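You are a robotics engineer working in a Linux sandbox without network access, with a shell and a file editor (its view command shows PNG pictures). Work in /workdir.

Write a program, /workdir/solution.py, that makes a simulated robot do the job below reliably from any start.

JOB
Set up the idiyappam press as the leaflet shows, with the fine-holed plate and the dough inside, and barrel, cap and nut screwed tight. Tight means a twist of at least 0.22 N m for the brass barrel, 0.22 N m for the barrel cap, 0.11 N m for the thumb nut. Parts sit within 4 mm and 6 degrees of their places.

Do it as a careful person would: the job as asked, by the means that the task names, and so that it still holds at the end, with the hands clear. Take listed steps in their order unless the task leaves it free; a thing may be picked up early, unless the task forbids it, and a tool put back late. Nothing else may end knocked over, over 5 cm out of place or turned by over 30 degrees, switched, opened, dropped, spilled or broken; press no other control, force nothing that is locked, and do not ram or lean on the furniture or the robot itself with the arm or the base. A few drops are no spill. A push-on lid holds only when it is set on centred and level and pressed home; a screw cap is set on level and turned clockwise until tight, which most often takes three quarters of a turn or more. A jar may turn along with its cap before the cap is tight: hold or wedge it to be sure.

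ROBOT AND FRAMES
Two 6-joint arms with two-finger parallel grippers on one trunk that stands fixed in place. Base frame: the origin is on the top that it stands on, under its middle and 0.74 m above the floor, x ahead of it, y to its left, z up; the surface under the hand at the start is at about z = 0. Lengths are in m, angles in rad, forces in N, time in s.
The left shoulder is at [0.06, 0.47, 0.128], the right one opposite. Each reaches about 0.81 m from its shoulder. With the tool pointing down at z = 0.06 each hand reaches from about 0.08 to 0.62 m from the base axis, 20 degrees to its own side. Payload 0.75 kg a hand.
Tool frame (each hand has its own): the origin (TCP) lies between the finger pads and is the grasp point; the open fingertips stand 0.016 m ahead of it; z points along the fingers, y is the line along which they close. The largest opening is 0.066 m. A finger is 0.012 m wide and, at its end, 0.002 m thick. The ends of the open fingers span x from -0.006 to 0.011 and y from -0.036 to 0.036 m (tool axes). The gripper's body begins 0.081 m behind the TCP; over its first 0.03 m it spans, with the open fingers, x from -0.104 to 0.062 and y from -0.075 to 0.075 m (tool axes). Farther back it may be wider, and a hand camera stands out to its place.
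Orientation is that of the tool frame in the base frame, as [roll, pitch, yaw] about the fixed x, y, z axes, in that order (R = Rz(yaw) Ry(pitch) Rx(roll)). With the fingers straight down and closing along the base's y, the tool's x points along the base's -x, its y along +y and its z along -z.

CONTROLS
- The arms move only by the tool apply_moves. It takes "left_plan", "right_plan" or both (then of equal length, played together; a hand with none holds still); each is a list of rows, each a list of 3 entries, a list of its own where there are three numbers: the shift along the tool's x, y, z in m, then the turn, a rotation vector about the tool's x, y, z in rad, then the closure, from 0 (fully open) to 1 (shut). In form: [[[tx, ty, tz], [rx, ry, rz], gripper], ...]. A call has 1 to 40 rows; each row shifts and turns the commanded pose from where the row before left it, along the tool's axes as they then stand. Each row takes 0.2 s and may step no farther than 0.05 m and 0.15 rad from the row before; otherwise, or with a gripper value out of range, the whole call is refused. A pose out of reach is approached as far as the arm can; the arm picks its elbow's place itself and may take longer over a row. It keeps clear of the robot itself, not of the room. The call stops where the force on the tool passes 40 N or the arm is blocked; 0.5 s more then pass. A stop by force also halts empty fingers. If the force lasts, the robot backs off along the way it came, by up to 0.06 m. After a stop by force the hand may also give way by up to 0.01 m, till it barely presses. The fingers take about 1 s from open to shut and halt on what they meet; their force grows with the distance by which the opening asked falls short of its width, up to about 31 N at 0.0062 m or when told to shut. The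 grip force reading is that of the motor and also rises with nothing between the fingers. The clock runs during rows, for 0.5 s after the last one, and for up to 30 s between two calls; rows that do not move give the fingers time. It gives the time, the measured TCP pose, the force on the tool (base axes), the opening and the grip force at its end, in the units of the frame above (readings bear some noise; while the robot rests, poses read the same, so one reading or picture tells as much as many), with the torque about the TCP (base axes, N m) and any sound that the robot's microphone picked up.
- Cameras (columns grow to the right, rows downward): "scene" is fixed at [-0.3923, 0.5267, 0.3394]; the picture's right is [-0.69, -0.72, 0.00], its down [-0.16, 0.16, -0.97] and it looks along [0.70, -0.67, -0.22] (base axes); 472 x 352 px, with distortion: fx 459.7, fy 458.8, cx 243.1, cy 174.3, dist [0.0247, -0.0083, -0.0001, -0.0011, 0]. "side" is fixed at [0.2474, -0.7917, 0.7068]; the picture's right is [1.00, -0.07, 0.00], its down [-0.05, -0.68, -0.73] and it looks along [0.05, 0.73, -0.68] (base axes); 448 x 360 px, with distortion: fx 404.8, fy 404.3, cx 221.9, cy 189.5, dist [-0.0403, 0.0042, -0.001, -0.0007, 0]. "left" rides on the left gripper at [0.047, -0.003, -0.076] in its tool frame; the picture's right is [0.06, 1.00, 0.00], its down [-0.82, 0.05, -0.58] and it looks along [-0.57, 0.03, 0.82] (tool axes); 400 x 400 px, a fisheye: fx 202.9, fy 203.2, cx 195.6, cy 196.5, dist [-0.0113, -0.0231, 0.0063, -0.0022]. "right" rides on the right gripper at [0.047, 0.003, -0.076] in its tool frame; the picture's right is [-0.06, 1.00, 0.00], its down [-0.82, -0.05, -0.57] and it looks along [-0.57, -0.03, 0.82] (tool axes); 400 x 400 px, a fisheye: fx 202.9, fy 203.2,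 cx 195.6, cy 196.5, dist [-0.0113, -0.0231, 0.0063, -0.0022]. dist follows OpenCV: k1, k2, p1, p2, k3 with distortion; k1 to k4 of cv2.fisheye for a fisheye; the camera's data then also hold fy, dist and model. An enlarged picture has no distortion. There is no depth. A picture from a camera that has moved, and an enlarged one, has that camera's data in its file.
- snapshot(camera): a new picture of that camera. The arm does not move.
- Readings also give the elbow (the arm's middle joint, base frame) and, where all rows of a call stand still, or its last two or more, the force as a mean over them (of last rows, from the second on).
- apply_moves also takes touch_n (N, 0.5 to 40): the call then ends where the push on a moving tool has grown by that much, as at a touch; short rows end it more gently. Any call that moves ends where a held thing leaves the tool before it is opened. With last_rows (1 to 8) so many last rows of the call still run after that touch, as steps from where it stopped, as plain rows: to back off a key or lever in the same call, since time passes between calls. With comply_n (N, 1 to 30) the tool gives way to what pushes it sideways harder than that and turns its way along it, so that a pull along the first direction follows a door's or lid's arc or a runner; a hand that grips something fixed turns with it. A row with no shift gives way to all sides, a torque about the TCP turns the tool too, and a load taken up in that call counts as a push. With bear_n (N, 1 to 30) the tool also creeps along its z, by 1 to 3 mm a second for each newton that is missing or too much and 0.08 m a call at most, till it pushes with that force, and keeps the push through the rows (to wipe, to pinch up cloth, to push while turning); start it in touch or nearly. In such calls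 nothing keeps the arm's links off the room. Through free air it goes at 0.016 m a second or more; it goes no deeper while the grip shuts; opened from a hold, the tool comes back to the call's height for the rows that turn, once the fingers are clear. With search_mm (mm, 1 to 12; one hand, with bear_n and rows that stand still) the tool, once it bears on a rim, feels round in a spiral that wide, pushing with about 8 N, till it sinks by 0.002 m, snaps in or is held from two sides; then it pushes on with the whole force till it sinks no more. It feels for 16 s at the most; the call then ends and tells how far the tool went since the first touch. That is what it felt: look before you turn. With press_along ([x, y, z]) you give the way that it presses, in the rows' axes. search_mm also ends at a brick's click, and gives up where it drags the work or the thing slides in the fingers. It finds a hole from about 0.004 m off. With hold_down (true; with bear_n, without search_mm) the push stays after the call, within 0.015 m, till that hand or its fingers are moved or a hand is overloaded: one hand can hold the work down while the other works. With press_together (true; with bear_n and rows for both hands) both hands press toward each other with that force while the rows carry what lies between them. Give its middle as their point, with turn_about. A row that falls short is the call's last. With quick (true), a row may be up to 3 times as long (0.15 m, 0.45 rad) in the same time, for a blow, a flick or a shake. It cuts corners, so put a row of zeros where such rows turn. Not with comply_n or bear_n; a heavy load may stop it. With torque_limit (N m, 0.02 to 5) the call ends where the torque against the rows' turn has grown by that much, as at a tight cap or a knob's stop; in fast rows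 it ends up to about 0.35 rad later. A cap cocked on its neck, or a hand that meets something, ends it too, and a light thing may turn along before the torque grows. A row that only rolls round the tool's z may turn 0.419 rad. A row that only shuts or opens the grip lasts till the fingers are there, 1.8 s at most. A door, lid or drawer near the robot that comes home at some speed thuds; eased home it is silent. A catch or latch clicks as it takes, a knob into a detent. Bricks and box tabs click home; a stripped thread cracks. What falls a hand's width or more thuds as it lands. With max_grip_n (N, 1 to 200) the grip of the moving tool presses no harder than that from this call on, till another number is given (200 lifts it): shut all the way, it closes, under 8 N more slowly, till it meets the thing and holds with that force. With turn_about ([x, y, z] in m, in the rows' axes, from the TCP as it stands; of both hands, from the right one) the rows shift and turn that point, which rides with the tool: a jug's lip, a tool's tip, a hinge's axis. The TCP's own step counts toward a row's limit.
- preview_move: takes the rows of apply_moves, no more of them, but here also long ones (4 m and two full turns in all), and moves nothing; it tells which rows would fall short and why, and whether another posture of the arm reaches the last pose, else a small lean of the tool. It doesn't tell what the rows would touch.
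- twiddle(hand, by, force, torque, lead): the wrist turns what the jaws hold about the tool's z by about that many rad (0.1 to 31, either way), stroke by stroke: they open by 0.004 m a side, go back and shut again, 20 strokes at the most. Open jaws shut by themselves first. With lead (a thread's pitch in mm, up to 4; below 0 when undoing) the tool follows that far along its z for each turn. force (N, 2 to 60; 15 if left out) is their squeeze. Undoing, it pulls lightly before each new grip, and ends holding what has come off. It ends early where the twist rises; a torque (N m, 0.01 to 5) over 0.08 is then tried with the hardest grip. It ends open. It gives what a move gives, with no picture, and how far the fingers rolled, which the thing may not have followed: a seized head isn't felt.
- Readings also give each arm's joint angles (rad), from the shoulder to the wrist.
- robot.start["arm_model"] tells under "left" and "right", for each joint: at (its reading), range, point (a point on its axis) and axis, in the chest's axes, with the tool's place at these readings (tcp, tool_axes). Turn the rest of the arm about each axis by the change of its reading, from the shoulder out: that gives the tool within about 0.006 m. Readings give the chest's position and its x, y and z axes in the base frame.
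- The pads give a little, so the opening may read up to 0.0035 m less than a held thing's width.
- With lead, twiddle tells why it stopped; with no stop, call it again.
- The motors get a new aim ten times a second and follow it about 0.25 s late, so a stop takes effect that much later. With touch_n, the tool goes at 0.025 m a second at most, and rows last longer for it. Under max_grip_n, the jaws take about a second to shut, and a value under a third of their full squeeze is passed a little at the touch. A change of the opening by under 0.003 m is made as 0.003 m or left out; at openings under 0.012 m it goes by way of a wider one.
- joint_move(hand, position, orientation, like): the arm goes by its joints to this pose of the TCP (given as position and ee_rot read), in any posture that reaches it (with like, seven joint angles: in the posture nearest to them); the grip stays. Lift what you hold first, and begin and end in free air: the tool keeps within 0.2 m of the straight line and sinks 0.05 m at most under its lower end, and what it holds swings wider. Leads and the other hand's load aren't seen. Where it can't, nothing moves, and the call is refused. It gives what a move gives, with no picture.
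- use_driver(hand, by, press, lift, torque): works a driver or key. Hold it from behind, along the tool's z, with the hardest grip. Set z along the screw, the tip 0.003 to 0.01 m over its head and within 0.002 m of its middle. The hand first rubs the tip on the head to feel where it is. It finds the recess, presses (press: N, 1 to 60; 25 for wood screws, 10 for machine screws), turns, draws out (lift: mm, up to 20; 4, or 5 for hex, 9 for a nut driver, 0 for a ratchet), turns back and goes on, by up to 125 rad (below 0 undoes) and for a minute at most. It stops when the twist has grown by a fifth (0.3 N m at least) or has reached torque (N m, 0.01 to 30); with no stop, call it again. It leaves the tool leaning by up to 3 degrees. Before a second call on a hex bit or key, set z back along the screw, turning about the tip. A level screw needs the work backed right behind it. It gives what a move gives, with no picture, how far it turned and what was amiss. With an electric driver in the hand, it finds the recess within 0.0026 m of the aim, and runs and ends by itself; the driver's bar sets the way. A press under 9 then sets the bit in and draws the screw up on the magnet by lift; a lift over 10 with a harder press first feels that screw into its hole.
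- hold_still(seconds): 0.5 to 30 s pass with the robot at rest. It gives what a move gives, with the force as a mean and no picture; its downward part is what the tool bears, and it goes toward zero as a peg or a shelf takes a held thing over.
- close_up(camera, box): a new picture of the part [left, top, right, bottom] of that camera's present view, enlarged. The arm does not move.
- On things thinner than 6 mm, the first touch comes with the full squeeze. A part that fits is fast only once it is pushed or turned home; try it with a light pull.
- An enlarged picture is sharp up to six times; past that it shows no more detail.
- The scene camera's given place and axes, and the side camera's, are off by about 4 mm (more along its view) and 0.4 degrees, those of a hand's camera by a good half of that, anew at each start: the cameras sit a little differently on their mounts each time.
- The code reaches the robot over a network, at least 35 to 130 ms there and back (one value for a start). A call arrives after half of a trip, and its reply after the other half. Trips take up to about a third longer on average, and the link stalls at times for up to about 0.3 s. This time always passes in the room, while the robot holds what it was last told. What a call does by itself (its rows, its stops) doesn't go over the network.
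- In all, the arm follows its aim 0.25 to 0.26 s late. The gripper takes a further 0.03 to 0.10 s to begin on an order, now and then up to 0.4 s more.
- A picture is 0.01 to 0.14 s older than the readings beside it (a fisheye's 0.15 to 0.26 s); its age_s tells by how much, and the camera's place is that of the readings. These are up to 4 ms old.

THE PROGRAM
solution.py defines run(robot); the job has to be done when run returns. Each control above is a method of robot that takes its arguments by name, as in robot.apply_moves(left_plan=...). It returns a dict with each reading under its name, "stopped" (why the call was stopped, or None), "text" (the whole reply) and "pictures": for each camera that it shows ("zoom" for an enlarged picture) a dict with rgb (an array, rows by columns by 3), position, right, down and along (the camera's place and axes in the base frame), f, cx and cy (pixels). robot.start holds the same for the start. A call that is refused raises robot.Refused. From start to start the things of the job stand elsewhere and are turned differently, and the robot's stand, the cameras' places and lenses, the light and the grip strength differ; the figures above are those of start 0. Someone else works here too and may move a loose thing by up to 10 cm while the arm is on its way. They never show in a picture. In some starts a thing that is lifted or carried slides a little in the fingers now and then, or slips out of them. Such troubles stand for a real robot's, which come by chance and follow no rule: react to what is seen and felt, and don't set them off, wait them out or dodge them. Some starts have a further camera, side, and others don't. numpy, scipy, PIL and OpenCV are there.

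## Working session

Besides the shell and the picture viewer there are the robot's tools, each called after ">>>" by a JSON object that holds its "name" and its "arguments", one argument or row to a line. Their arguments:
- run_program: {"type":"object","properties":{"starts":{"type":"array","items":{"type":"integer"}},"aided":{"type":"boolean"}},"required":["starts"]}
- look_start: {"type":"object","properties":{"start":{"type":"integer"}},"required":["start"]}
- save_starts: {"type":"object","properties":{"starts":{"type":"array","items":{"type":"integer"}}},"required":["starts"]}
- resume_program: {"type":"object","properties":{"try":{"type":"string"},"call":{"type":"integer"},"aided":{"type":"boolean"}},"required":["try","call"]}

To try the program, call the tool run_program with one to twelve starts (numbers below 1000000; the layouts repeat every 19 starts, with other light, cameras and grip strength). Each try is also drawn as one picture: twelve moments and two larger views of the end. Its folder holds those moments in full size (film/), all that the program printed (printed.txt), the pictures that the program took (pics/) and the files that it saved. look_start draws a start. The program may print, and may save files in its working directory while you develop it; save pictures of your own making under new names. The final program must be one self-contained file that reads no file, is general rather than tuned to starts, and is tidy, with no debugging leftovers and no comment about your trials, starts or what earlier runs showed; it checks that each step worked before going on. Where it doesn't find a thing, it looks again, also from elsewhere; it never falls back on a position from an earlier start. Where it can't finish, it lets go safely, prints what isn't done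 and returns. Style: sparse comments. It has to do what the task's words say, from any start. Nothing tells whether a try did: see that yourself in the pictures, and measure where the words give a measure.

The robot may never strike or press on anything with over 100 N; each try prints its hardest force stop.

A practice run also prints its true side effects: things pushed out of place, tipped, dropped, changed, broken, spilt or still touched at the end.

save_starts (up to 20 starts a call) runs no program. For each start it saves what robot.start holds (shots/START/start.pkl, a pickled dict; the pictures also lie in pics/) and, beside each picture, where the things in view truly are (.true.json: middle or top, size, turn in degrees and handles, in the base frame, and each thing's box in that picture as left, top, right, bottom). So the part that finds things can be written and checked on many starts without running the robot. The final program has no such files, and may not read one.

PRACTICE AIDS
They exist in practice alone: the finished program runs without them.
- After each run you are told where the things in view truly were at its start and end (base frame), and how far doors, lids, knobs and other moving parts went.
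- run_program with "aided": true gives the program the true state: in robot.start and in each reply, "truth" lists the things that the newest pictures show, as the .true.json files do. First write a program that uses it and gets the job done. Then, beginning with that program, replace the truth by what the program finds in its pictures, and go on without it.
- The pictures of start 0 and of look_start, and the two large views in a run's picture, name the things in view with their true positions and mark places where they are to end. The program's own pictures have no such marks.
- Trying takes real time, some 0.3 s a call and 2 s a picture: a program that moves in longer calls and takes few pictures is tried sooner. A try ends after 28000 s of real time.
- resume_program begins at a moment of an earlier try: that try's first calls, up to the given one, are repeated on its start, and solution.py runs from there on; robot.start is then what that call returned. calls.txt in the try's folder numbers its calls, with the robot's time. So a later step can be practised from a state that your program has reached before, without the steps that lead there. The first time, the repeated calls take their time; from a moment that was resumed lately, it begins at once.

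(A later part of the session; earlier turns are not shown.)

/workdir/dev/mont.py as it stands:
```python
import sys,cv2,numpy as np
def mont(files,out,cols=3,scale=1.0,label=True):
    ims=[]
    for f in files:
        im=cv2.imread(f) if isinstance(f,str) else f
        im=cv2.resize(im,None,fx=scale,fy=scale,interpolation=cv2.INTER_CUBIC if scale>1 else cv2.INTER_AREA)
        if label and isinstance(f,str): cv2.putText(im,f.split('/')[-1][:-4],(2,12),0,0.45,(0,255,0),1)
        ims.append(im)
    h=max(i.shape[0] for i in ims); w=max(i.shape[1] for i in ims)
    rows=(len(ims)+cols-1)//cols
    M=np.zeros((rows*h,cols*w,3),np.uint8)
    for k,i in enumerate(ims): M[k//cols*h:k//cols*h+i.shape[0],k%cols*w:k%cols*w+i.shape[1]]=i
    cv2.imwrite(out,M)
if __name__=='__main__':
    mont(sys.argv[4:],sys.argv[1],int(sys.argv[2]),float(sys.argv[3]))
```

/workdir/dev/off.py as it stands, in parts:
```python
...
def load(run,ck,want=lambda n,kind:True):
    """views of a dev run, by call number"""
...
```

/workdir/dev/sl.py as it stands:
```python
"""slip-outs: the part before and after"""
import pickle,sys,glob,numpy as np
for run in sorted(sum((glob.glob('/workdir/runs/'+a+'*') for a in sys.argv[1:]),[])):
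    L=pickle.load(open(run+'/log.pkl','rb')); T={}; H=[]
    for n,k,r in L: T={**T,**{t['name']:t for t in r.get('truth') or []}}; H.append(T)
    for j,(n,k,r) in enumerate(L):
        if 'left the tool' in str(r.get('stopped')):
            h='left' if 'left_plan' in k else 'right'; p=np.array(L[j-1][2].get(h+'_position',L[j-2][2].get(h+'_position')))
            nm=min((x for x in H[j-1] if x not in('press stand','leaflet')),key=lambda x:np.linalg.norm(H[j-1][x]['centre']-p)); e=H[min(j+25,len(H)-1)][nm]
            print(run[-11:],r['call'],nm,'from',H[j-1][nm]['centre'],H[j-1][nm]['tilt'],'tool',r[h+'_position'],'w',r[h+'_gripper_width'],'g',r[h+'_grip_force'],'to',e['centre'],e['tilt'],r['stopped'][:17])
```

```bash
cd /workdir; sed -n 200,470p src/j_job.py; cat dev/o_dev.py dev/o_t.py dev/off.py
```

```text
            self.put_down(arm, *stop)
        raise Trouble(f"no good grip was found on the {part.name}")

    def look_at_press(self, arm, host=None):
        """Corrects the poses of the press and of the part on it that is to take the next one."""
        stand = self.kit.stand
        firm = [part for part in self.tight if part is not self.kit.nut]
        press = self.kit.press(firm)
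        press.T = pose(stand.T[:3, 3] * [1, 1, 0], rot_z(heading(stand.T[:, 0])))
        self.move_press(press.T)
        if not self.look_at(arm, press, UPRIGHT, [stand, *firm]):
            raise Trouble("the stand is not where it was")
        self.move_press(press.T)
        if host in self.fitted:
            host.T = stand.T @ pose(host.seat * UP, rot_z(heading(host.T[:3, 0] @ stand.T[:3, :3])))
            self.look_at(arm, host, AT_SEAT)

    def hover(self, arm, part):
        """The best turn of the part on its seat, and a tool pose beside the press from which to see both."""
        room, seat, options = self.room(arm), self.seat(part), []
        turns, sides = (around(2), (-2, 2)) if part is self.kit.handle else (around(24), (-1, 1))
        for turn in turns:
            tool = arm.holding(seat @ spin(turn))
            above = shifted(tool, (self.top() + 0.012 - seat[2, 3]) * UP)
            for (rank, (ahead, beside, back)), side in itertools.product(enumerate(LOOKS), sides):
                look = shifted(backed(above, back), above[:3, :2] @ [-ahead, side * beside] * [1, 1, 0])
                qs = [arm.reach(T, 0.2) for T in (tool, above, look)]
                if all(q is not None for q in qs) and np.ptp(qs, axis=0).max() < 1:
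                    clear = min(room.hand_gap(T, arm.width) for T in (above, look))
                    cost = sum(map(strain, qs)) + 0.1 * abs(qs[0][5]) + 3 * np.exp(-clear / 0.006) + 0.6 * rank
                    options.append((cost, (seat @ spin(turn))[:3, :3], look))
        if not options:
            raise Trouble(f"the {arm.side} hand cannot bring the {part.name} over the press")
        return min(options, key=lambda option: option[0])[1:]

    def lower(self, arm, T, press=0.0):
        """Lowers the load to T in short stages and feels round where it is held up; tells whether it got there."""
        part = arm.load
        drop = part.T[2, 3] - T[2, 3]
        for height in np.linspace(drop, -press, int(abs(drop + press) / 0.004) + 2)[1:]:
            goal, due = arm.holding(shifted(T, height * UP)), T[2, 3] + max(height, 0)
            arm.slide(goal, step=0.002, rest=1, free=False)
            if part.T[2, 3] - due < 2.5 * MM:
                arm.learn(arm.angles(shifted(goal, 0.6 * (arm.tool[2, 3] - goal[2, 3]) * UP)) - arm.offsets, 0.6)
            else:
                arm.trace([shifted(goal, shift) for shift in SPIRAL], rest=1, free=False)
                if part.T[2, 3] - due > 4 * MM:
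                    return False
        return True

    def insert(self, arm, part, T):
        """Lowers the part to its seat T, or to the start of its thread.

        The handle is turned on the way till it has found the square, and back to the middle of its play.
        """
        if part is self.kit.handle:
            if not self.lower(arm, shifted(T, SQUARE_TOP * UP), 0.004):
                return False
            way, feeling = np.copysign(1, arm.sign * arm.q[5]), shifted(T, (SQUARE_TOP - 0.005) * UP)
            turns = way * np.r_[np.linspace(0, np.pi / 2 + PLAY, 28), np.pi / 2 + PLAY * np.array([1, 0.6, 0.3, 0])]
            arm.trace([arm.holding(feeling @ spin(a)) for a in turns], free=False)
            T = T @ spin(turns[-1])
        drop = part.drop(inverse(arm.in_hand))
        return self.lower(arm, shifted(T, drop * UP), 0 if part.rim else 1.5 * MM)

    def is_seated(self, arm, part, rise):
        """Looks whether the part sits level at its place, that far above its seat."""
        self.look_at_press(arm, part.host)
        place = pose(self.seat(part)[:3, 3] + rise * UP, rot_z(heading(part.T[:, 0])))
        for spread in (ASKEW, LEVEL):
            part.T = place
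            if self.look_at(arm, part, spread) and norm(gap(part.T, place)[:3]) < 3.5 * MM and lean(part.T) < 5 * DEG:
                return True
        return False

    def put_on(self, arm, part):
        for _ in range(4):
            R, look = self.hover(arm, part)
            self.travel(arm, look)
            self.look_in_hand(arm)
            self.look_at_press(arm, part.host)
            T = pose(self.seat(part)[:3, 3], R)
            above = shifted(T, (self.top() + 0.012 - T[2, 3]) * UP)
            arm.slide(arm.holding(above), rest=2)
            if not self.look_in_hand(arm):
                raise Trouble(f"the {part.name} is not seen between the fingers")
            if self.lower(arm, shifted(above, -0.009 * UP)):
                arm.settle(arm.holding(shifted(above, -0.01 * UP)), 0.6 * MM, 3)
                if self.insert(arm, part, T):
                    T = pose(T[:3, 3] + part.rise * UP, rot_z(heading(part.T[:, 0])))
                    self.let_go(arm, part.away)
                    part.T = T
                    if not self.is_seated(arm, part, part.rise):
                        raise Trouble(f"the {part.name} does not sit at its place")
                    return
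            arm.slide(shifted(arm.tool, (above[2, 3] - part.T[2, 3]) * UP), step=0.004)
        raise Trouble(f"the {part.name} does not go down to its place")

    def take_from_above(self, arm, part, wrist):
        """Sets the open fingers round a part on the press, with the wrist rolled that far."""
        if not self.is_over_press(arm.tool) or lean(arm.tool) < np.pi - 0.1:
            level = rot_z(heading(part.T[:3, 3] - arm.shoulder) - wrist)
            part.T = pose(part.T[:3, 3], level)
            self.approach(arm, part, part.grip(0, 0), part.away, part.opening)
        arm.roll(wrist - arm.sign * arm.q[5], 0.41)
        if not self.look_at(arm, part, AT_SEAT):
            raise Trouble(f"the {part.name} is not seen on the press")
        part.T = pose(part.T[:3, 3], rot_z(heading(-arm.tool[:, 0])))
        arm.settle(part.T @ part.grip(0, 0), 0.8 * MM)
        arm.relax()

    def stroke(self, arm, part, angle, limit):
        """Turns the part clockwise with one grip; gives how far, and whether the twist reached the limit."""
        self.take_from_above(arm, part, -np.sign(angle) * STROKE / 2)
        self.close_on(arm, part)
        start = arm.q[5]
        push = 0.008 if part is not self.kit.nut and angle > 0 else 0
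        stopped = arm.roll(angle, 0.14, part.pitch, push, torque_limit=limit)
        tight, turned = stopped and "torque" in str(arm.reply["stopped"]), arm.sign * (arm.q[5] - start)
        arm.relax()
        arm.open_to(part.opening)
        return turned, tight

    def screw(self, arm, part, limit):
        """Turns the part down; tells whether the twist met the limit, and met it again at once with a new grip."""
        to_go, stops = (part.rise / part.pitch + 1.5) * 2 * np.pi, 0
        for _ in range(20):
            turned, tight = self.stroke(arm, part, STROKE, limit)
            room_left = part.T[2, 3] - part.host.T[2, 3] - (part.seat - part.host.seat)
            part.T = shifted(part.T, -np.clip(turned * part.pitch / (2 * np.pi), 0, max(room_left, 0)) * UP)
            to_go, stops = to_go - turned, tight + stops * (tight and turned < 0.7)
            if stops > 1 or to_go < 0:
                break
        arm.slide(backed(arm.tool, part.away), rest=2)
        return stops > 1

    def screw_against(self, arm, limit, held, guide, way, G):
        """Turns the nut while the other hand holds a part from the side, with the grip G in the guide's frame."""
        helper = arm.mate
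        if not self.is_over_press(arm.tool):
            self.park(arm)
        guide.T = matched(guide, guide.T, spin(way))
        self.approach(helper, guide, G, APPROACH, held.opening)
        helper.relax()
        self.close_on(helper, held)
        tight = self.screw(arm, self.kit.nut, limit)
        helper.open_to(held.opening, rest=1)
        helper.slide(backed(helper.tool, APPROACH))
        self.park(helper)
        return tight

    def screw_nut(self, arm):
        """The stem is held till the nut has clamped the handle in the middle of its play, and then the handle."""
        kit, torque = self.kit, self.kit.nut.torque
        hold = side_hold(self.room(arm.mate, kit.plunger, alone=True), kit.cap, *STEM_HOLD)
        if hold:
            self.screw_against(arm, 0.7 * torque, kit.plunger, kit.cap, *hold)
        hold = side_hold(self.room(arm.mate, kit.handle, alone=True), kit.handle, *HANDLE_HOLD)
        if not hold:
            raise Trouble("no hand can hold the handle")
        self.turn_handle(arm, hold[0], np.pi, 6 * DEG)
        return self.screw_against(arm, 1.7 * torque, kit.handle, kit.handle, *hold)

    def tighten(self, part):
        arm = self.turner()
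        self.park(arm.mate)
        if not (self.screw_nut(arm) if part is self.kit.nut else self.screw(arm, part, 1.4 * part.torque)):
            raise Trouble(f"the {part.name} does not get tight")
        if not self.is_seated(arm, part, 0):
            self.stroke(arm, part, -STROKE, 2 * part.torque)
            raise Trouble(f"the {part.name} has jammed on its thread")

    def look_round(self, arm, part, heights=(0,)):
        """Looks for the part at these heights over its seat, turned in any way; tells whether it was seen."""
        middle = self.kit.stand.T[:3, 3] + part.seat * UP
        turns = around(24)[:12] if part is self.kit.handle else [0]
        places = [pose(middle + height * UP, rot_z(turn)) for height in heights for turn in turns]
        view = arm.close_up(np.concatenate([apply(T, part.shape.points) for T in places]), 0.012)
        fit = max((Fit([view], part.shape, T, ASKEW, self.hiders(part), WIDE[1:]) for T in places),
                  key=lambda fit: fit.quality)
        if fit.quality > SEEN:
            part.T = fit.T
        return fit.quality > SEEN

    def turn_handle(self, arm, way, period, within):
        """Turns nut, handle and plunger as one, till the handle has that heading, give or take whole periods."""
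        kit = self.kit
        if not self.is_over_press(arm.tool):
            self.park(arm.mate)
            self.take_from_above(arm, kit.nut, 0)
            arm.slide(backed(arm.tool, kit.nut.away), rest=2)
        way -= heading(kit.stand.T[:, 0])
        for _ in range(5):
            if not self.look_round(arm, kit.handle):
                raise Trouble("the handle is not seen on the press")
            self.look_at_press(arm, kit.handle)
            off = wrap(heading(kit.handle.T[:, 0]) - heading(kit.stand.T[:, 0]) - way, period)
            if abs(off) < within:
                return
            self.take_from_above(arm, kit.nut, -off / 2)
            self.close_on(arm, kit.nut)
            arm.roll(off, 0.08)
            arm.open_to(kit.nut.opening, rest=1)
            arm.slide(backed(arm.tool, kit.nut.away), rest=2)
        raise Trouble("the handle does not turn as it should")

    def mount(self, part):
        if part not in self.fitted:
            self.place_stand()
            if part.T is None:
                raise Trouble(f"the {part.name} is not to be seen")
            self.put_on(self.fetch(part), part)
            self.fitted.append(part)
        if part.torque and part not in self.tight:
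            self.tighten(part)
            self.tight.append(part)
        if part is self.kit.nut:
            self.turn_handle(self.turner(), heading(self.kit.stand.T[:, 0]), np.pi / 3, 2 * DEG)  # as in the leaflet

    def find_on_press(self, part):
        """Looks for the part at its seat and above it; if it sits well, it counts as put on."""
        arm = self.face(part.centre(self.seat(part)))
        if self.look_round(arm, part, part.rise + np.array([0, 0.008, 0.016])):
            seen = part.T
            if self.is_seated(arm, part, part.rise):
                self.fitted.append(part)
            else:
                part.T = seen

    def recover(self, part):
        """Frees the hands and looks at everything again; a part that is not on the table may be on the press."""
        handle = self.kit.handle
        self.free_hands()
        at_press = part.T is not None and self.is_over_press(part.T)
        self.take_stock()
        if handle in self.fitted:
            self.look_round(self.face(handle.centre()), handle)
        if part not in self.fitted and (at_press or part.T is None):
            self.find_on_press(part)

    def work(self):
        """Mounts the parts in their order. After a trouble it looks at everything again and goes on from there."""
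        troubles, tries = (Trouble, self.robot.Refused), 0
        while self.to_do and tries < 5:
            try:
                if tries or not self.calibrated:
                    self.recover(self.to_do[0])
                self.mount(self.to_do[0])
                self.to_do.pop(0)
                tries = 0
            except troubles as trouble:
                print(f"Trouble: {trouble}.")
                tries += 1
        with contextlib.suppress(*troubles):
            self.free_hands()
        for arm in self.arms:
            with contextlib.suppress(*troubles):
                self.park(arm)


def run(robot):
    job = Job(robot)
    job.work()
    print("Not done: " + ", ".join(part.name for part in job.to_do) + "." if job.to_do else "The press is set up.")
import pickle, os, time, traceback, glob
np.set_printoptions(suppress=True,linewidth=200,precision=2)
NM={'stand':'press stand','plate rest':'plate rest','barrel':'brass barrel','cap':'barrel cap','plunger':'brass plunger','nut':'thumb nut','handle':'cross handle','dough':'dough roll','fine-holed plate':'fine-holed plate','leaflet':'leaflet','saucer':'steel saucer'}
RESUME=None; RB=None; LOGF=None; DEPTH=[0]; JOB=None
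class Log:
    def __init__(s,robot,n=0): s.r=robot; s.n=n; s.log=[]; s.start=robot.start; s.Refused=robot.Refused; s.truth={}; s.t=0; s._add('start',{},robot.start)
    def _add(s,n,k,r):
        d={a:b for a,b in r.items() if a!='pictures'}; d['pictures']={}; d['call']=s.n; s.t=r.get('time_s',s.t)
        for t in r.get('truth') or []: s.truth[t['name']]=t
        for c,p in r.get('pictures',{}).items():
            f=sorted((x for x in os.listdir('pics') if x.endswith('_'+c+'.png')),key=lambda x:int(x.split('_')[0]))
            d['pictures'][c]=dict({a:b for a,b in p.items() if a!='rgb'},file=f[-1] if f else None); p['file']=f[-1] if f else None
        s.log.append((n,k,d))
        if r.get('stopped') or 'out of reach' in r.get('text','') or any(w in r.get('text','').lower() for w in('sound','heard')): say('!!',extra(r))
    def __getattr__(s,n):
        if n.startswith('__'): raise AttributeError(n)
        def f(**k):
            s.n+=1
            try: r=getattr(s.r,n)(**k)
            except s.Refused as e: say('REFUSED',n,e); raise
            s._add(n,k,r); return r
        return f
    def save(s): pickle.dump(s.log,open('log.pkl','wb'))
def say(*a):
    if LOGF: print(f'{RB.n:4d} {RB.t:4.0f} '+' '*DEPTH[0],*a,file=LOGF,flush=True)
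def state(J):
    K=J.kit; ix=lambda t:None if t is None else K.things.index(t)
    return dict(T=[t.T for t in K.things],n=RB.n,calibrated=J.calibrated,lists={k:[ix(t) for t in getattr(J,k)] for k in('fitted','to_do','tight')},
        arms=[dict({k:v for k,v in a.__dict__.items() if k not in('robot','load','reply','mate')},load=ix(a.load),reply={k:v for k,v in a.reply.items() if k!='pictures'}) for a in J.arms])
def ckpt(J,name):
    pickle.dump(state(J),open(f'ck_{RB.n}.pkl','wb')); say(f'== {name}: ck_{RB.n}')
def restore(cls,robot,path):
    s=pickle.load(open(path,'rb')); robot.n=s['n']; robot.start=dict(robot.start,**{k:v for a in s['arms'] for k,v in a['reply'].items() if k not in robot.start}); robot.start['pictures']={a['side']:a['lens'] for a in s['arms']}
    J=cls(robot); K=J.kit
    for t,T in zip(K.things,s['T']): t.T=T
    for k,v in s['lists'].items(): setattr(J,k,[K.things[i] for i in v])
    J.calibrated=s['calibrated']
    for a,d in zip(J.arms,s['arms']): a.__dict__.update(d); a.load=None if d['load'] is None else K.things[d['load']]
    return J
def errs(J,only=None):
    out=[]
    for t in J.kit.things:
        if only and t not in only: continue
        if t.T is None: out.append(t.name[:7]+' NONE'); continue
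        if t.name in NM and NM[t.name] in RB.truth:
            W=RB.truth[NM[t.name]]; out.append(f'{t.name[:7]} {((t.centre()-W["centre"])*1e3).round().astype(int)}')
        else: out.append(f'{t.name[:7]} {(t.centre()*1e3).round().astype(int)}')
    return ' '.join(out)
def overlay(v,items,name=None,k=1):
    im=cv2.resize(v.rgb[:,:,::-1].copy(),None,fx=k,fy=k,interpolation=cv2.INTER_CUBIC)
    for i,(shape,T) in enumerate(items):
        X=v.visible_edges(shape,T,[h for j,h in enumerate(items) if j!=i])[0]
        for u in v.project(apply(T,X)) if len(X) else []:
            u=np.round((u+0.5)*k-0.5).astype(int); im[u[1],u[0]]=(255,0,255); im[u[1],u[0]+1]=(255,255,0)
    if name: cv2.imwrite(name,im)
    return im
def rd(arm):
    r=arm.reply; s=arm.side; return f"F{np.array(r[s+'_ft_force'])} M{np.array(r[s+'_moment'])} w{arm.width*1e3:.1f} g{r[s+'_grip_force']} stop={r['stopped']}"
def tr(name):
    t=RB.truth.get(NM.get(name,name)); return '' if t is None else f"true {t['centre']} yaw {t['yaw']} tilt {t['tilt']}"
def extra(r):
    return ' | '.join(l for l in r['text'].split('\n') if not l.startswith(('left_','right_','chest','time_s')))[:400]
SC=np.array([1e3,1e3,1e3,57.3,57.3,57.3])
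def brief(x):
    if isinstance(x,Arm): return x.side
    if isinstance(x,Thing): return x.name[:7]
    if isinstance(x,np.ndarray) and x.shape==(4,4): return f'{(x[:3,3]*1e3).round().astype(int)}L{lean(x)/DEG:.0f}'.replace('  ',' ')
    if isinstance(x,(float,np.floating)): return f'{x:.3f}'
    if isinstance(x,(tuple,list)): return '('+','.join(map(brief,x[:4]))+')'
    if isinstance(x,(dict,Room,View)): return '.'
    return str(x)
_best_fit=best_fit
def best_fit(views,shape,guess,*a,**k):
    f=_best_fit(views,shape,guess,*a,**k); t=next((t for t in JOB.kit.things if t.shape is shape),JOB.kit.dough if len(shape.solids)==1 else JOB.kit.stand); W=RB.truth.get(NM.get(t.name))
    say(f'fit {t.name[:7]} q{f.quality:.2f} d',(gap(f.T,guess)*SC).round(1),'at',(f.T[:3,3]*1e3).round(1),f'L{lean(f.T)/DEG:.1f}','' if W is None else f'err {((t.centre(f.T)-W["centre"])*1e3).round(1)}')
    overlay(views[0],[(shape,f.T)],f'v{RB.n:04d}.jpg'); return f
def traced(owner,name,after=None,before=None):
    g=getattr(owner,name) if owner else globals()[name]
    def f(*a,**k):
        shown=a[1:] if owner and owner is not Arm else a
        if before: before(*a)
        say(name,*[brief(x) for x in shown]); DEPTH[0]+=1; t=time.process_time()
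        try: r=g(*a,**k)
        except Trouble as e: say('x',e); raise
        finally: DEPTH[0]-=1
        t=time.process_time()-t
        if r is not None or after: say('->',name,'' if r is None else brief(r),after(*a) if after else '')
        return r
    if owner: setattr(owner,name,f)
    else: globals()[name]=f
for _n in('put_down','set_aside','free_hands','pick','put_on','is_seated','turn_handle','look_round','screw','screw_against','place_stand','calibrate','find_press','find_on_press'):
    traced(Job,_n)
traced(Job,'recover',before=lambda J,p:ckpt(J,'recover'))
traced(Job,'take_stock',lambda J:errs(J))
traced(Job,'mount',lambda J,p:tr(p.name),lambda J,p:ckpt(J,'mount '+p.name))
traced(Job,'tighten',lambda J,p:tr(p.name),lambda J,p:ckpt(J,'tighten '+p.name))
traced(Job,'close_on',lambda J,a,p:f'w{a.width*1e3:.1f}')
traced(Job,'stroke',lambda J,a,p,*_:tr(p.name)+f' z{a.tool[2,3]*1e3:.1f}')
traced(Job,'lower',lambda J,a,T,*_:f'left {(gap(a.load.T,T)*SC).round(1)}')
traced(None,'hole_count')
traced(Job,'insert',before=lambda J,a,p,T:say('entry',(gap(p.T,T)*SC).round(1)))
_trace=Arm.trace
def _tr(a,poses,**k):
    if len(poses)==len(SPIRAL) and a.load and k.get('rest')==1 and norm(poses[0][:3,3]-poses[-1][:3,3])<0.001:
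        z=a.tool[2,3]; _trace(a,poses,**k); say(f'wiggle {(z-poses[-1][2,3])*1e3:.1f}>{(a.tool[2,3]-poses[-1][2,3])*1e3:.1f} at {a.load.T[2,3]*1e3:.0f}')
    else: _trace(a,poses,**k)
Arm.trace=_tr
_next_hop=next_hop
def next_hop(part,*a,**k):
    arm,G,stop=r=_next_hop(part,*a,**k); say('hop',part.name[:7],arm.side,'tilt',round(np.arccos(np.clip(-G[2,2],-1,1))/DEG),None if stop is None else brief(stop[0])); return r
def go(J):
    J.work(); print('left to do:',[p.name for p in J.to_do],f'calls {RB.n} t {RB.t:.0f} cpu {time.process_time():.0f}')
def run(robot):
    global RB,LOGF,JOB
    RB=Log(robot); LOGF=open('log.txt','w')
    try:
        JOB=restore(Job,RB,RESUME) if RESUME else Job(RB)
        go(JOB)
    except Exception: print(traceback.format_exc()[-1200:])
    finally: RB.save()
def reread(J,n):
    RB.n=n
    for a in J.arms: a.read(RB.start); a.aim=None; a.closure=float(np.clip(1-a.width/OPENING,0,1))
def yaws(tag,*names):
    RB.snapshot(camera='scene'); print(tag,' '.join(f"{n} {RB.truth[NM[n]]['yaw']:.0f} z{RB.truth[NM[n]]['centre'][2]}" for n in names))
RESUME='/workdir/runs/044_start10/ck_478.pkl'
def yy(tag):
    RB.snapshot(camera='scene'); t=RB.truth; n,h,p=(t[NM[k]] for k in('nut','handle','plunger'))
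    print(RB.n,tag,f"n-p {(n['yaw']-p['yaw'])%360:.0f} h-p {(h['yaw']-p['yaw'])%360:.0f} han {h['yaw']:.0f} z {p['centre'][2]} {h['centre'][2]} tilt {p['tilt']} cap {t['barrel cap']['yaw']} stand {t['press stand']['yaw']}")
def brace(room, cap):
    arm, options = room.arm, []
    swept = [apply(cap @ pose(0.107 * UP, DOWN) @ spin(a), BODY_POINTS) for a in around(12)]
    room.points = np.concatenate([room.points, *swept])
    for turn, slope, roll in itertools.product(around(36), (0, -0.15), around(2)):
        G = backed(pose(0.079 * UP, rot_z(turn)) @ pose((-0.064,0,0), rot_y(np.pi / 2 + slope) @ rot_z(roll)), 0)
        qs = [arm.reach(backed(cap @ G, away), 0.5) for away in (0, 0.05)]
        if all(q is not None for q in qs) and np.ptp(qs, axis=0).max() < 1:
            clear = min(room.gap(q, 0.046) for q in qs)
            if clear > 3 * MM:
                options.append((max(map(strain, qs)) + 3 * np.exp(-clear / 0.01) + abs(slope), G))
    return min(options, key=lambda option: option[0])[1]
def go(J):
    reread(J,553); K=J.kit; h,arm=J.arms; h.closure=1.0
    K.nut.T=shifted(K.nut.T,-5*MM*UP); yy('begin')
    for lim in (0.07,0.07):
        r=J.stroke(arm,K.nut,STROKE,lim); yy(f'stroke {r} Mz {RB.log[-4][2]["right_moment"][2]}')
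        if r[1]: break
    h.open_to(K.plunger.opening,rest=1); h.slide(backed(h.tool,APPROACH),rest=2); yy('released')
    G=brace(J.room(h,K.handle,alone=True),K.cap.T); way=heading((K.cap.T@G)[:,2]); print('way',way/DEG,(K.cap.T@G)[2,:3])
    for _ in range(2):
        off=(RB.truth['cross handle']['yaw']*DEG-way+0.05)%np.pi-0.05
        if abs(off)<0.05: break
        J.take_from_above(arm,K.nut,-off/2); J.close_on(arm,K.nut); arm.roll(off,0.1); arm.relax(); arm.open_to(K.nut.opening); yy(f'turned {off/DEG:.0f}')
    K.handle.T=pose(K.handle.T[:3,3],rot_z(RB.truth['cross handle']['yaw']*DEG))
    Gh=inverse(pose(K.handle.T[:3,3],rot_z(way+wrap(heading(K.handle.T[:,0])-way,np.pi)*0)))@K.cap.T@G
    K.handle.T=pose(K.handle.T[:3,3],rot_z(way+wrap(heading(K.handle.T[:,0])-way,np.pi)))
    arm.slide(backed(arm.tool,K.nut.away),rest=2); J.park(h); J.approach(h,K.handle,Gh,0.05,K.handle.opening); h.relax(); J.close_on(h,K.handle); yy(f'held w{h.width}')
    for lim in (0.12,0.16,0.2,0.2,0.24):
        r=J.stroke(arm,K.nut,STROKE,lim); yy(f'stroke {lim} {r} Mz {RB.log[-5][2]["right_moment"][2]}')
    arm.slide(backed(arm.tool,K.nut.away),rest=2)
    h.open_to(K.handle.opening,rest=1); h.slide(backed(h.tool,0.05),rest=2); yy('released'); RB.hold_still(seconds=3); yy('later')
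import sys,glob,pickle,json,time; sys.path.insert(0,'/workdir/dev')
for _f in sorted(glob.glob('/workdir/src/*.py')): exec(compile(open(_f).read(),_f,'exec'))
from mont import mont
np.set_printoptions(suppress=True,linewidth=200,precision=2)
SURVEYS=['010_start19']+sorted(f.split('/')[-1] for f in glob.glob('/workdir/runs/011_*'))
def pic(run,p): return dict(p,rgb=cv2.imread(f'/workdir/runs/{run}/pics/'+p['file'])[:,:,::-1].copy())
class Fake:
    def __init__(s,run):
        s.log=pickle.load(open(f'/workdir/runs/{run}/log.pkl','rb')); s.start=dict(s.log[0][2]); s.start['pictures']={c:pic(run,p) for c,p in s.start['pictures'].items()}
def survey(run):
    rb=Fake(run); A={h:Arm(rb,h) for h in('left','right')}; rec,truth=pickle.load(open(f'/workdir/runs/{run}/rec.pkl','rb')); V={}
    for h,kind,q,w,p in rec:
        a=A[h]; a.q=q; a.width=w; V.setdefault(kind,[]).append(View(pic(run,list(p.values())[0]),a))
    return rb,A,V,truth
def true_pose(t):
    T=pose(t['centre'],rot_z(t['yaw']*DEG)@rot_y((t.get('tilt') or 0)*DEG)); return T@pose((0,0,-t['size'][2]/2))
def draw(v,items,k=2,mask=True):
    im=v.rgb[:,:,::-1].copy()
    if mask:
        e=cv2.morphologyEx(v.free.astype(np.uint8),cv2.MORPH_GRADIENT,np.ones((2,2),np.uint8))>0; im[e]=(0,200,0)
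    im=cv2.resize(im,None,fx=k,fy=k,interpolation=cv2.INTER_CUBIC)
    for shape,T in items:
        X=v.visible_edges(shape,T,[])[0]
        for u in v.project(apply(T,X)):
            u=np.round((u+0.5)*k-0.5).astype(int); im[u[1],u[0]]=(255,0,255); im[u[1],u[0]+1]=(255,255,0)
    return im
class Dummy:
    def __init__(s,start): s.start=start
def load(run,ck,want=lambda n,kind:True):
    """views of a dev run, by call number"""
    s=pickle.load(open('/workdir/runs/'+ck,'rb')); log=pickle.load(open(f'/workdir/runs/{run}/log.pkl','rb')); A={}
    for d in s['arms']:
        a=Arm.__new__(Arm); a.__dict__.update(d); a.load=None; A[d['side']]=a
    V={}
    for n,k,r in log:
        for h,a in A.items():
            if h+'_position' in r: a.read(r)
        if n in('close_up','snapshot') and want(r['call'],n): V[r['call']]=View(pic(run,list(r['pictures'].values())[0]),A[k['camera']])
    K=Kit()
    for t,T in zip(K.things,s['T']): t.T=T
    return V,K,A,log
NM={'stand':'press stand','plate rest':'plate rest','barrel':'brass barrel','cap':'barrel cap','plunger':'brass plunger','nut':'thumb nut','handle':'cross handle','dough':'dough roll','fine-holed plate':'fine-holed plate','leaflet':'leaflet','saucer':'steel saucer'}
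def layout(s):
    T={}
    for f in glob.glob(f'/workdir/shots/{s}/pics/*.true.json'):
        for t in json.load(open(f))['things']: T[t['name']]=t
    if s==10: T=pickle.load(open('/workdir/runs/011_start29/rec.pkl','rb'))[1]
    J=Job(Dummy(pickle.load(open(f'/workdir/shots/{s}/start.pkl','rb')))); K=J.kit
    for t in K.things:
        if t.name in NM: t.T=true_pose(T[NM[t.name]])
    for t,n in zip(K.spares,('slotted plate','star plate')): t.T=true_pose(T[n])
    for a in J.arms: a.q=a.reach(pose((0.3,-0.5*a.sign,0.25),DOWN)); a.tool=a.tool_at(a.q)
    return J
def note(*a): pass
def topview(J,extra=(),k=600):
    im=np.full((int(0.85*k),int(1.2*k),3),255,np.uint8); px=lambda p:(int((0.6-p[1])*k),int((0.75-p[0])*k))
    for t in J.known():
        for p in apply(t.T,t.shape.points): cv2.circle(im,px(p),1,(0,140,200) if t.colour=='brass' else (90,90,90),-1)
    for a in J.arms:
        cv2.circle(im,px(a.shoulder),5,(0,0,0),-1); cv2.circle(im,px(a.shoulder),int(0.5*k),(200,200,200),1)
    for p,c in extra: cv2.circle(im,px(p),3,c,-1)
    return im
def job_at(ck):
    s=pickle.load(open('/workdir/runs/'+ck,'rb')); J=Job(Dummy(pickle.load(open('/workdir/shots/0/start.pkl','rb')))); K=J.kit
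    for t,T in zip(K.things,s['T']): t.T=T
    J.fitted=[K.things[i] for i in s['fitted']]
    for a,d in zip(J.arms,s['arms']): a.__dict__.update(d); a.load=None if d['load'] is None else K.things[d['load']]
    return J
def job_at(ck):
    s=pickle.load(open('/workdir/runs/'+ck,'rb')); J=Job(Dummy(pickle.load(open('/workdir/shots/0/start.pkl','rb')))); K=J.kit
    for t,T in zip(K.things,s['T']): t.T=T
    for k,v in s['lists'].items(): setattr(J,k,[K.things[i] for i in v])
    for a,d in zip(J.arms,s['arms']): a.__dict__.update(d); a.load=None if d['load'] is None else K.things[d['load']]
    return J
```

```bash
cd /workdir; python3 dev/sl.py 048 2>&1 | cut -c1-230 | tail -20; python3 dev/lg.py 048_start55 120 140 | cut -c1-260
```

```text
048_start40 404 thumb nut from [0.462, -0.416, 0.048] 0 tool [0.3846, -0.2332, 0.2713] w 0.0 g 16.6 to [0.406, -0.26, 0.01] 0 stopped in row 17
048_start44 70 fine-holed plate from [0.298, 0.145, 0.064] 0 tool [0.2703, 0.0431, 0.1479] w 0.0 g 19.5 to [0.255, 0.032, 0.015] 31 stopped in row 9 
048_start49 438 thumb nut from [0.23, -0.131, 0.01] 0 tool [0.2343, -0.1316, 0.0597] w 0.0 g 18.7 to [0.254, -0.167, 0.01] 180 stopped in row 5 
048_start50 222 brass barrel from [0.182, 0.083, 0.064] 97 tool [0.188, 0.0823, 0.1469] w 0.0152 g 0.0 to [0.248, 0.023, 0.029] 97 stopped in row 4 
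048_start54 238 brass barrel from [0.3, -0.139, 0.1] 0 tool [0.3221, -0.1577, 0.1293] w 0.0 g 18.2 to [0.302, -0.124, 0.1] 0 stopped in row 11
048_start55 70 fine-holed plate from [0.426, 0.304, 0.061] 0 tool [0.4306, 0.2995, 0.1489] w 0.0 g 0.1 to [0.426, 0.303, 0.026] 0 stopped in row 4 
048_start55 354 barrel cap from [0.362, -0.386, 0.012] 0 tool [0.3628, -0.3858, 0.0627] w 0.0 g 26.3 to [0.363, -0.397, 0.012] 0 stopped in row 5 
# 048_start55
121 234 is_seated left fine-ho 0.000
122 234 fit stand q0.76 d [0.4 0. 0.8 -0. 0.1 -0.1] at [329.1 68.9 0.8] L0.1 err [-2.8 -0.1 1.3]
123 234 fit fine-ho q0.82 d [-0. 0. -0.2 -0. 0.1 0. ] at [329.2 68.9 68.6] L0.1 err [-1.8 -0.1 0.6]
123 234 -> is_seated True
123 234 -> mount true [0.331, 0.069, 0.072] yaw -23.0 tilt 0
123 234 == mount barrel: ck_123
123 234 mount barrel
123 234 place_stand
123 234 hop barrel right tilt 45 None
123 234 pick right barrel [-8 0 48]L135
127 246 fit barrel q0.77 d [1.1 1. 0.1 -0.1 -0.1 -0.5] at [136.9 221.7 34. ] L96.8 err [-2.3 0.5 0.1]
129 248 fit barrel q0.79 d [0.2 0.2 -0.4 -0.1 -0.1 -0.1] at [137.1 222. 33.6] L96.6 err [-2.1 0.6 -0.2]
131 249 fit barrel q0.79 d [0. -0.1 0. -0. -0. 0.1] at [137.1 221.9 33.6] L96.6 err [-2. 0.6 -0.2]
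133 251 close_on right barrel
134 252 -> close_on w48.8
136 254 fit barrel q0.78 d [0.1 -0.4 -0. 0.1 0. 0.1] at [137.6 214.5 36.6] L95.0 err [-2.4 0.2 -0.1]
136 254 put_on right barrel
137 255 !! stops so far: 1, the hardest at 40 N | stopped in row 3 (right hand): the force on the tool passed its limit at 40 N (the readings are from after the stop); the commanded pose is 
137 255 x the right arm was stopped on its way
137 255 x the right arm was stopped on its way
137 255 == recover: ck_137
137 255 recover barrel
137 255 free_hands
138 256 set_aside right
138 256 put_down right [137 222 34]L97 [-7 0 49]L135
```

```bash
cd /workdir; cat dev/rd.py dev/kin.py; python3 dev/rd.py 048_start55 128 140 'brass barrel' | cut -c1-260
```

```text
"""rd.py run from to: readings"""
import sys,pickle,glob,numpy as np
np.set_printoptions(suppress=True,linewidth=200,precision=2)
run=glob.glob('/workdir/runs/'+sys.argv[1])[0]
for n,k,r in pickle.load(open(run+'/log.pkl','rb')):
    if int(sys.argv[2])<=r['call']<=int(sys.argv[3]) and n not in('close_up','snapshot'):
        h=k.get('hand') or ('left' if 'left_plan' in k else 'right'); rows=k.get(h+'_plan') or []
        T={t['name']:t for t in r.get('truth') or []}
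        print(r['call'],n[:5],h[0],len(rows),'sum',(np.sum([x[0] for x in rows],0)*1e3).round(1) if rows else '','pos',(np.array(r[h+'_position'])*1e3).round(1),'F',r[h+'_ft_force'],'M',r[h+'_moment'],'w',r[h+'_gripper_width'],'g',r[h+'_grip_force'],r['stopped'] and r['stopped'][:30],*[(T[x]['centre'],T[x]['yaw'],T[x].get('tilt')) for x in sys.argv[4:] if x in T])
"""kinematic dry run of the whole job on the saved layouts"""
import sys; sys.path.insert(0,'/workdir/dev')
exec(open('/workdir/dev/off.py').read())
OUT=[]; MING={}
def setq(a,q):
    a.q=np.array(q); a.tool=a.tool_at(a.q)
    if a.load: a.load.T=a.tool@a.in_hand
def follow(a,path,rest=0,free=True):
    J.t+=0.2*len(path)+0.7; J.n+=1
    for q in path: setq(a,q)
def play(a,steps,**k):
    J.t+=0.2*len(steps)+0.7; J.n+=1
    T=a.tool
    for S in steps: T=T@S
    q=a.angles(T)
    if abs(q[5])>3: raise Trouble('roll limit')
    setq(a,q); return False
def roll(a,angle,step,pitch=0.0,push=0.0,**k):
    J.t+=0.2*abs(angle)/step+0.7; J.n+=1
    if 'torque_limit' in k and J.left<0: angle=0.2
    q=a.q.copy(); q[5]+=a.sign*angle
    if abs(q[5])>2.98: raise Trouble('roll limit')
    setq(a,q)
    if 'torque_limit' in k:
        J.left-=angle*pitch/2/np.pi
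        if J.left<0: a.reply={'stopped':'torque'}; return True
    return False
def open_to(a,w,rest=0): a.width=min(w,OPENING)
Arm.follow,Arm.play,Arm.roll,Arm.open_to=follow,play,roll,open_to
Arm.relax=lambda a:None
def close_on(J,arm,part): arm.width=part.width
Arm.learn=lambda *a:None; Job.close_on=close_on; Job.look_at=lambda J,*a:True; Job.look_in_hand=lambda J,a:True
_t=Job.tighten
def tighten(J,part): J.left=part.rise; _t(J,part)
Job.tighten=tighten
_n=next_hop
def next_hop(part,*a,**k):
    arm,G,stop=r=_n(part,*a,**k); OUT.append(f'{arm.side[0]}{round(np.arccos(np.clip(-G[2,2],-1,1))/DEG)}'+('' if stop is None else f'>({stop[0][0,3]:.2f},{stop[0][1,3]:.2f},{lean(stop[0])/DEG:.0f})')); return r
_s=Job.screw_against
def screw_against(J,arm,limit,held,guide,way,G):
    T=pose(guide.T[:3,3],rot_z(way))@G; h=arm.mate
    OUT.append(f'[{held.name[:4]} {way/DEG:.0f} cam{T[2,0]:+.0f} sl{-T[2,2]:.2f} st{strain(h.reach(T,0)):.1f}]'); return _s(J,arm,limit,held,guide,way,G)
Job.screw_against=screw_against; Job.look_round=lambda J,*a:True
_r=Arm.roll
def roll2(a,angle,step,*x,**k):
    if step==0.08: J.kit.handle.T=J.kit.handle.T@spin(-angle); OUT.append(f'turn{angle/DEG:.0f}')
    return _r(a,angle,step,*x,**k)
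Arm.roll=roll2
for s in map(int,sys.argv[1:]):
    J=layout(s); J.t=J.n=0; OUT.clear(); t0=time.time(); S=J.kit.stand.T
    for a in J.arms: a.width=OPENING
    try:
        for p in J.kit.parts:
            OUT.append(p.name[:4]+':'); J.mount(p)
        OUT.append('handle %.0f'%(wrap(heading(J.kit.handle.T[:,0])-heading(J.kit.stand.T[:,0]),np.pi/3)/DEG))
    except Trouble as e: OUT.append('TROUBLE '+str(e))
    print(s,f'moved {apart(S,J.kit.stand.T)*1e3:.0f} t{J.t:.0f} n{J.n} cpu{time.time()-t0:.0f}',' '.join(OUT),flush=True)
128 apply r 5 sum [-4.7 -2.2 33.9] pos [180.2 173.9  42.5] F [-3.0, -9.0, 1.6] M [0.03, 0.05, 0.05] w 0.0659 g 0.1 None ([0.166, 0.192, 0.029], -47.0, 97)
130 apply r 4 sum [-1.5  0.7 23.9] pos [165.6 187.4  27.1] F [-3.4, -9.7, 1.1] M [-0.05, 0.07, 0.1] w 0.0659 g 0.1 None ([0.166, 0.192, 0.029], -47.0, 97)
132 apply r 1 sum [-2.8 -1.2 -2.4] pos [167.1 190.   29.3] F [1.2, 4.5, 1.6] M [-0.07, 0.02, 0.1] w 0.0659 g 0.1 None ([0.166, 0.192, 0.029], -47.0, 97)
133 apply r 1 sum [-9.1  0.6 -8.2] pos [166.4 188.2  28.3] F [0.3, 1.9, -1.3] M [0.11, 0.01, -0.06] w 0.0659 g 0.1 None ([0.166, 0.192, 0.029], -47.0, 97)
134 apply r 3 sum [0. 0. 0.] pos [166.9 187.9  28.4] F [1.8, 5.8, -0.1] M [-0.02, 0.01, -0.01] w 0.0488 g 32.7 None ([0.166, 0.191, 0.029], -52.0, 97)
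135 apply r 5 sum [-34.6  -3.5 -28.7] pos [167.9 181.5  32.9] F [10.9, 27.3, -11.5] M [-0.05, 0.06, 0.07] w 0.0488 g 32.9 None ([0.167, 0.185, 0.033], -25.0, 95)
137 apply r 39 sum [-109.   -63.4 -181.6] pos [168.5 173.3  28.5] F [-4.3, -11.5, 0.4] M [-0.17, 0.03, 0.04] w 0.0488 g 32.9 stopped in row 3 (right hand): ([0.167, 0.176, 0.029], -13.0, 97)
138 apply l 1 sum [0. 0. 0.] pos [304.8 505.7 249.2] F [-0.2, -0.4, -0.2] M [0.02, 0.09, 0.03] w 0.0659 g 0.1 None ([0.167, 0.177, 0.029], -13.0, 97)
139 joint r 0 sum  pos [168.7 173.6  28.5] F [-1.6, -4.0, -3.1] M [0.13, -0.02, -0.13] w 0.0488 g 33.0 None ([0.168, 0.177, 0.029], -13.0, 97)
140 apply r 4 sum [-50.   -7.9 -24.6] pos [166.5 189.4  59.2] F [1.4, 2.6, -6.5] M [-0.06, 0.03, 0.04] w 0.0488 g 32.8 None ([0.165, 0.192, 0.06], -48.0, 99)
```

```bash
cd /workdir; cat > dev/jn.py <<'E'
"""jn.py run from to: joints"""
import sys,pickle,glob,numpy as np
np.set_printoptions(suppress=True,linewidth=200,precision=3)
run=glob.glob('/workdir/runs/'+sys.argv[1])[0]
for n,k,r in pickle.load(open(run+'/log.pkl','rb')):
    if int(sys.argv[2])<=r['call']<=int(sys.argv[3]) and n not in('close_up','snapshot'):
        h=k.get('hand') or ('left' if 'left_plan' in k else 'right')
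        print(r['call'],n[:5],h[0],r[h+'_joint angles'],'elbow',r[h+'_elbow'],'rot',r[h+'_ee_rot'],r['time_s'])
E
python3 dev/jn.py 048_start55 124 141; python3 - <<'E'
import pickle
L=pickle.load(open('/workdir/runs/048_start55/log.pkl','rb'))
print({k:v for k,v in L[0][2]['arm_model']['right'].items()})
for n,k,r in L:
    if r['call'] in(135,137): print(k if r['call']==135 else '',r['text'][:900])
E
```

```text
124 apply l [-0.103, -0.386, 0.0, 1.887, -0.052, 1.606, -0.147] elbow [0.0029, 0.4639, 0.4279] rot [3.086, 0.028, 3.101] 238.4
125 apply r [-0.117, -0.379, 0.0, 1.88, -0.037, 1.618, -0.124] elbow [0.0049, -0.464, 0.4289] rot [-3.103, 0.019, -3.136] 239.2
126 apply r [1.131, 0.897, 0.0, 0.925, 0.902, 1.108, -1.548] elbow [0.1762, -0.2239, 0.2689] rot [-3.1, 0.866, -0.782] 245.7
128 apply r [1.176, 0.984, 0.0, 0.833, 0.897, 1.07, -1.497] elbow [0.1688, -0.209, 0.245] rot [-3.108, 0.866, -0.805] 247.6
130 apply r [1.208, 1.049, 0.0, 0.757, 0.888, 1.054, -1.468] elbow [0.163, -0.199, 0.2259] rot [-3.109, 0.866, -0.801] 249.2
132 apply r [1.208, 1.051, 0.0, 0.747, 0.888, 1.049, -1.468] elbow [0.1629, -0.1987, 0.225] rot [-3.091, 0.869, -0.792] 250.2
133 apply r [1.208, 1.051, 0.0, 0.747, 0.883, 1.056, -1.457] elbow [0.1629, -0.1987, 0.225] rot [-3.108, 0.865, -0.805] 251.0
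134 apply r [1.206, 1.051, 0.0, 0.747, 0.883, 1.058, -1.461] elbow [0.1629, -0.199, 0.226] rot [-3.105, 0.864, -0.801] 252.4
135 apply r [1.203, 1.047, 0.0, 0.723, 0.843, 1.114, -1.393] elbow [0.1641, -0.2, 0.226] rot [3.11, 0.834, -0.85] 254.0
137 apply r [1.196, 1.037, 0.0, 0.754, 0.845, 1.129, -1.37] elbow [0.1658, -0.202, 0.2301] rot [3.042, 0.82, -0.911] 255.4
138 apply l [-0.105, -0.389, 0.0, 1.892, -0.051, 1.607, -0.147] elbow [0.0019, 0.464, 0.4277] rot [3.088, 0.026, 3.102] 256.2
139 joint r [1.196, 1.037, 0.0, 0.752, 0.843, 1.129, -1.37] elbow [0.1659, -0.201, 0.2292] rot [3.044, 0.818, -0.909] 258.0
140 apply r [1.21, 1.026, 0.0, 0.688, 0.84, 1.114, -1.372] elbow [0.162, -0.2011, 0.233] rot [-3.12, 0.857, -0.817] 259.4
{'at': [0.88575, 0.19495, 0.0, 1.16344, 0.00052, 1.79996, 0.88052], 'range': [[-3.05433, 3.05433], [-1.81514, 1.22173], [0.0, 0.0], [0.03491, 3.10669], [-3.05433, 3.05433], [-1.8326, 2.19911], [-3.05433, 3.05433]], 'point': [[0.06, -0.47, -0.048], [0.06, -0.47, 0.0], [0.06, -0.47, 0.0], [0.1337, -0.3798, 0.2828], [0.2574, -0.2284, 0.325], [0.3193, -0.1527, 0.3461], [0.3181, -0.154, 0.2413]], 'axis': [[0.0, 0.0, 1.0], [-0.7744, 0.6327, 0.0], [0.0, 0.0, 0.0], [-0.7744, 0.6327, 0.0], [0.6185, 0.757, 0.2108], [-0.7744, 0.6327, 0.0005], [-0.011, -0.0127, -0.9999]], 'slides': [False, False, False, False, False, False, False], 'tcp': [0.3172, -0.1552, 0.1463], 'tool_axes': [[-0.9999, -0.0045, 0.0103], [-0.0046, 0.9999, -0.0127], [-0.0102, -0.0127, -0.9999]]}
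{'right_plan': [[[-0.013988466303734244, -0.0024760582110281426, -0.011467759795122509], [0.007985680026432077, -0.002235015774797346, -0.009136614128143001], 1.0], [[-0.01030764784426421, -0.0005167183878262427, -0.00861644157620794], [0.0008014319520026828, -0.000428882795349324, 0.0005706901978934813], 1.0], [[-0.010313628529470598, -0.0005132651943332012, -0.00861329247285194], [0.0008323760788934761, -0.0004716087421044736, 0.0006312439797429167], 1.0], [[0.0, 0.0, 0.0], [0.0, 0.0, 0.0], 1.0], [[0.0, 0.0, 0.0], [0.0, 0.0, 0.0], 1.0]]} time_s: 254.0
left_position: [0.3048, 0.5057, 0.2492]
left_ee_rot: [3.087, 0.024, 3.101]
left_ft_force: [1.9, 0.8, -0.1]
left_mean force: [2.01, 0.08, 0.57]
left_moment: [0.0, -0.04, 0.01]
left_gripper_width: 0.0659
left_grip_force: 0.0
left_joint angles: [-0.105, -0.389, 0.0, 1.892, -0.051, 1.607, -0.147]
left_elbow: [0.0019, 0.464, 0.4277]
right_position: [0.1679, 0.1815, 0.0329]
right_ee_rot: [3.11, 0.834, -0.85]
right_ft_force: [10.9, 27.3, -11.5]
right_mean force: [8.22, 21.76, -11.0]
right_moment: [-0.05, 0.06, 0.07]
right_gripper_width: 0.0488
right_grip_force: 32.9
right_joint angles: [1.203, 1.047, 0.0, 0.723, 0.843, 1.114, -1.393]
right_elbow: [0.1641, -0.2, 0.226]
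right joints allow a turn about the tool's z of: [4.363, -1.571]
chest position: [0.0002, -0.0001, 0.128]
chest axes: [[1.0, 0.0, 0.0], [0.0, 1.0, 0.0], [0.0, 0.0, 1.0]]
 time_s: 255.4
left_position: [0.3048, 0.5056, 0.2492]
left_ee_rot: [3.087, 0.024, 3.101]
left_ft_force: [0.1, -0.2, -0.4]
left_moment: [0.02, 0.09, 0.03]
left_gripper_width: 0.0659
left_grip_force: 0.0
left_joint angles: [-0.105, -0.389, 0.0, 1.892, -0.051, 1.607, -0.147]
left_elbow: [0.0019, 0.464, 0.4277]
right_position: [0.1685, 0.1733, 0.0285]
right_ee_rot: [3.042, 0.82, -0.911]
right_ft_force: [-4.3, -11.5, 0.4]
right_moment: [-0.17, 0.03, 0.04]
right_gripper_width: 0.0488
right_grip_force: 32.9
right_joint angles: [1.196, 1.037, 0.0, 0.754, 0.845, 1.129, -1.37]
right_elbow: [0.1658, -0.202, 0.2301]
right joints allow a turn about the tool's z of: [4.363, -1.571]
chest position: [0.0002, -0.0001, 0.128]
chest axes: [[1.0, 0.0, 0.0], [0.0, 1.0, 0.0], [0.0, 0.0, 1.0]]
stops so far: 1, the hardest at 40 N
stopped in row 3 (right hand): the force on the tool passed its limit at 40 N (th
```

```bash
cd /workdir; ls runs/048_start55 | head -30 | tr '\n' ' '; python3 - <<'E'
import pickle
L=pickle.load(open('/workdir/runs/048_start55/log.pkl','rb'))
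for n,k,r in L:
    if r['call'] in(127,131,134,135,136,137):
        print(r['call'],n,{c:p['file'] for c,p in r['pictures'].items()})
        if r['call'] in (134,137):
            for t in r.get('truth') or []: print('   ',t['name'],t['centre'],t.get('yaw'),t.get('tilt'))
E
```

```text
calls.txt ck_0.pkl ck_123.pkl ck_137.pkl ck_169.pkl ck_214.pkl ck_273.pkl ck_308.pkl ck_343.pkl ck_354.pkl ck_380.pkl ck_450.pkl ck_502.pkl ck_507.pkl ck_527.pkl ck_584.pkl ck_59.pkl ck_616.pkl ck_70.pkl ck_98.pkl film film.png log.pkl log.txt pics printed.txt solution.py v0059.jpg v0062.jpg v0064.jpg 127 close_up {'zoom': '153_zoom.png'}
131 close_up {'zoom': '157_zoom.png'}
134 apply_moves {}
    press stand [0.332, 0.069, 0.036] -104.0 0
    fine-holed plate [0.331, 0.069, 0.072] -23.0 0
    dough roll [0.215, 0.354, 0.027] -69.0 0
    brass plunger [0.371, -0.292, 0.053] 175.0 0
    cross handle [0.411, -0.172, 0.008] 51.0 0
    brass barrel [0.166, 0.191, 0.029] -52.0 97
    barrel cap [0.362, -0.386, 0.012] -137.0 0
    thumb nut [0.184, -0.182, 0.01] 48.0 0
    steel saucer [0.215, 0.354, 0.006] -69.0 0
    slotted plate [0.41, 0.223, 0.026] -73.0 0
    plate rest [0.428, 0.301, 0.011] -103.0 0
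    star plate [0.446, 0.379, 0.026] -103.0 0
    steel canister [0.69, 0.62, 0.068] -76.0 0
135 apply_moves {}
136 close_up {'zoom': '163_zoom.png'}
137 apply_moves {}
    press stand [0.332, 0.069, 0.036] -104.0 0
    fine-holed plate [0.331, 0.069, 0.072] -23.0 0
    dough roll [0.215, 0.354, 0.027] -69.0 0
    brass plunger [0.371, -0.292, 0.053] 175.0 0
    cross handle [0.411, -0.172, 0.008] 51.0 0
    brass barrel [0.167, 0.176, 0.029] -13.0 97
    barrel cap [0.362, -0.386, 0.012] -137.0 0
    thumb nut [0.184, -0.182, 0.01] 48.0 0
    steel saucer [0.215, 0.354, 0.006] -69.0 0
    slotted plate [0.41, 0.223, 0.026] -73.0 0
    plate rest [0.428, 0.301, 0.011] -103.0 0
    star plate [0.446, 0.379, 0.026] -103.0 0
    steel canister [0.69, 0.62, 0.068] -76.0 0
```

```bash
cd /workdir; ls runs/048_start55/pics | grep -E '^(15[6-9]|16[0-6])_' | tr '\n' ' '; ls runs/048_start55/film | tr '\n' ' '; python3 dev/mont.py /tmp/m.png 2 0.6 runs/048_start55/pics/157_zoom.png runs/048_start55/pics/163_zoom.png
```

```text
157_zoom.json 157_zoom.png 163_zoom.json 163_zoom.png 00_0s.png 01_48s.png 02_96s.png 03_144s.png 04_212s.png 05_297s.png 06_440s.png 07_618s.png 08_864s.png 09_1018s.png 10_1193s.png 11_1354s.png 
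```

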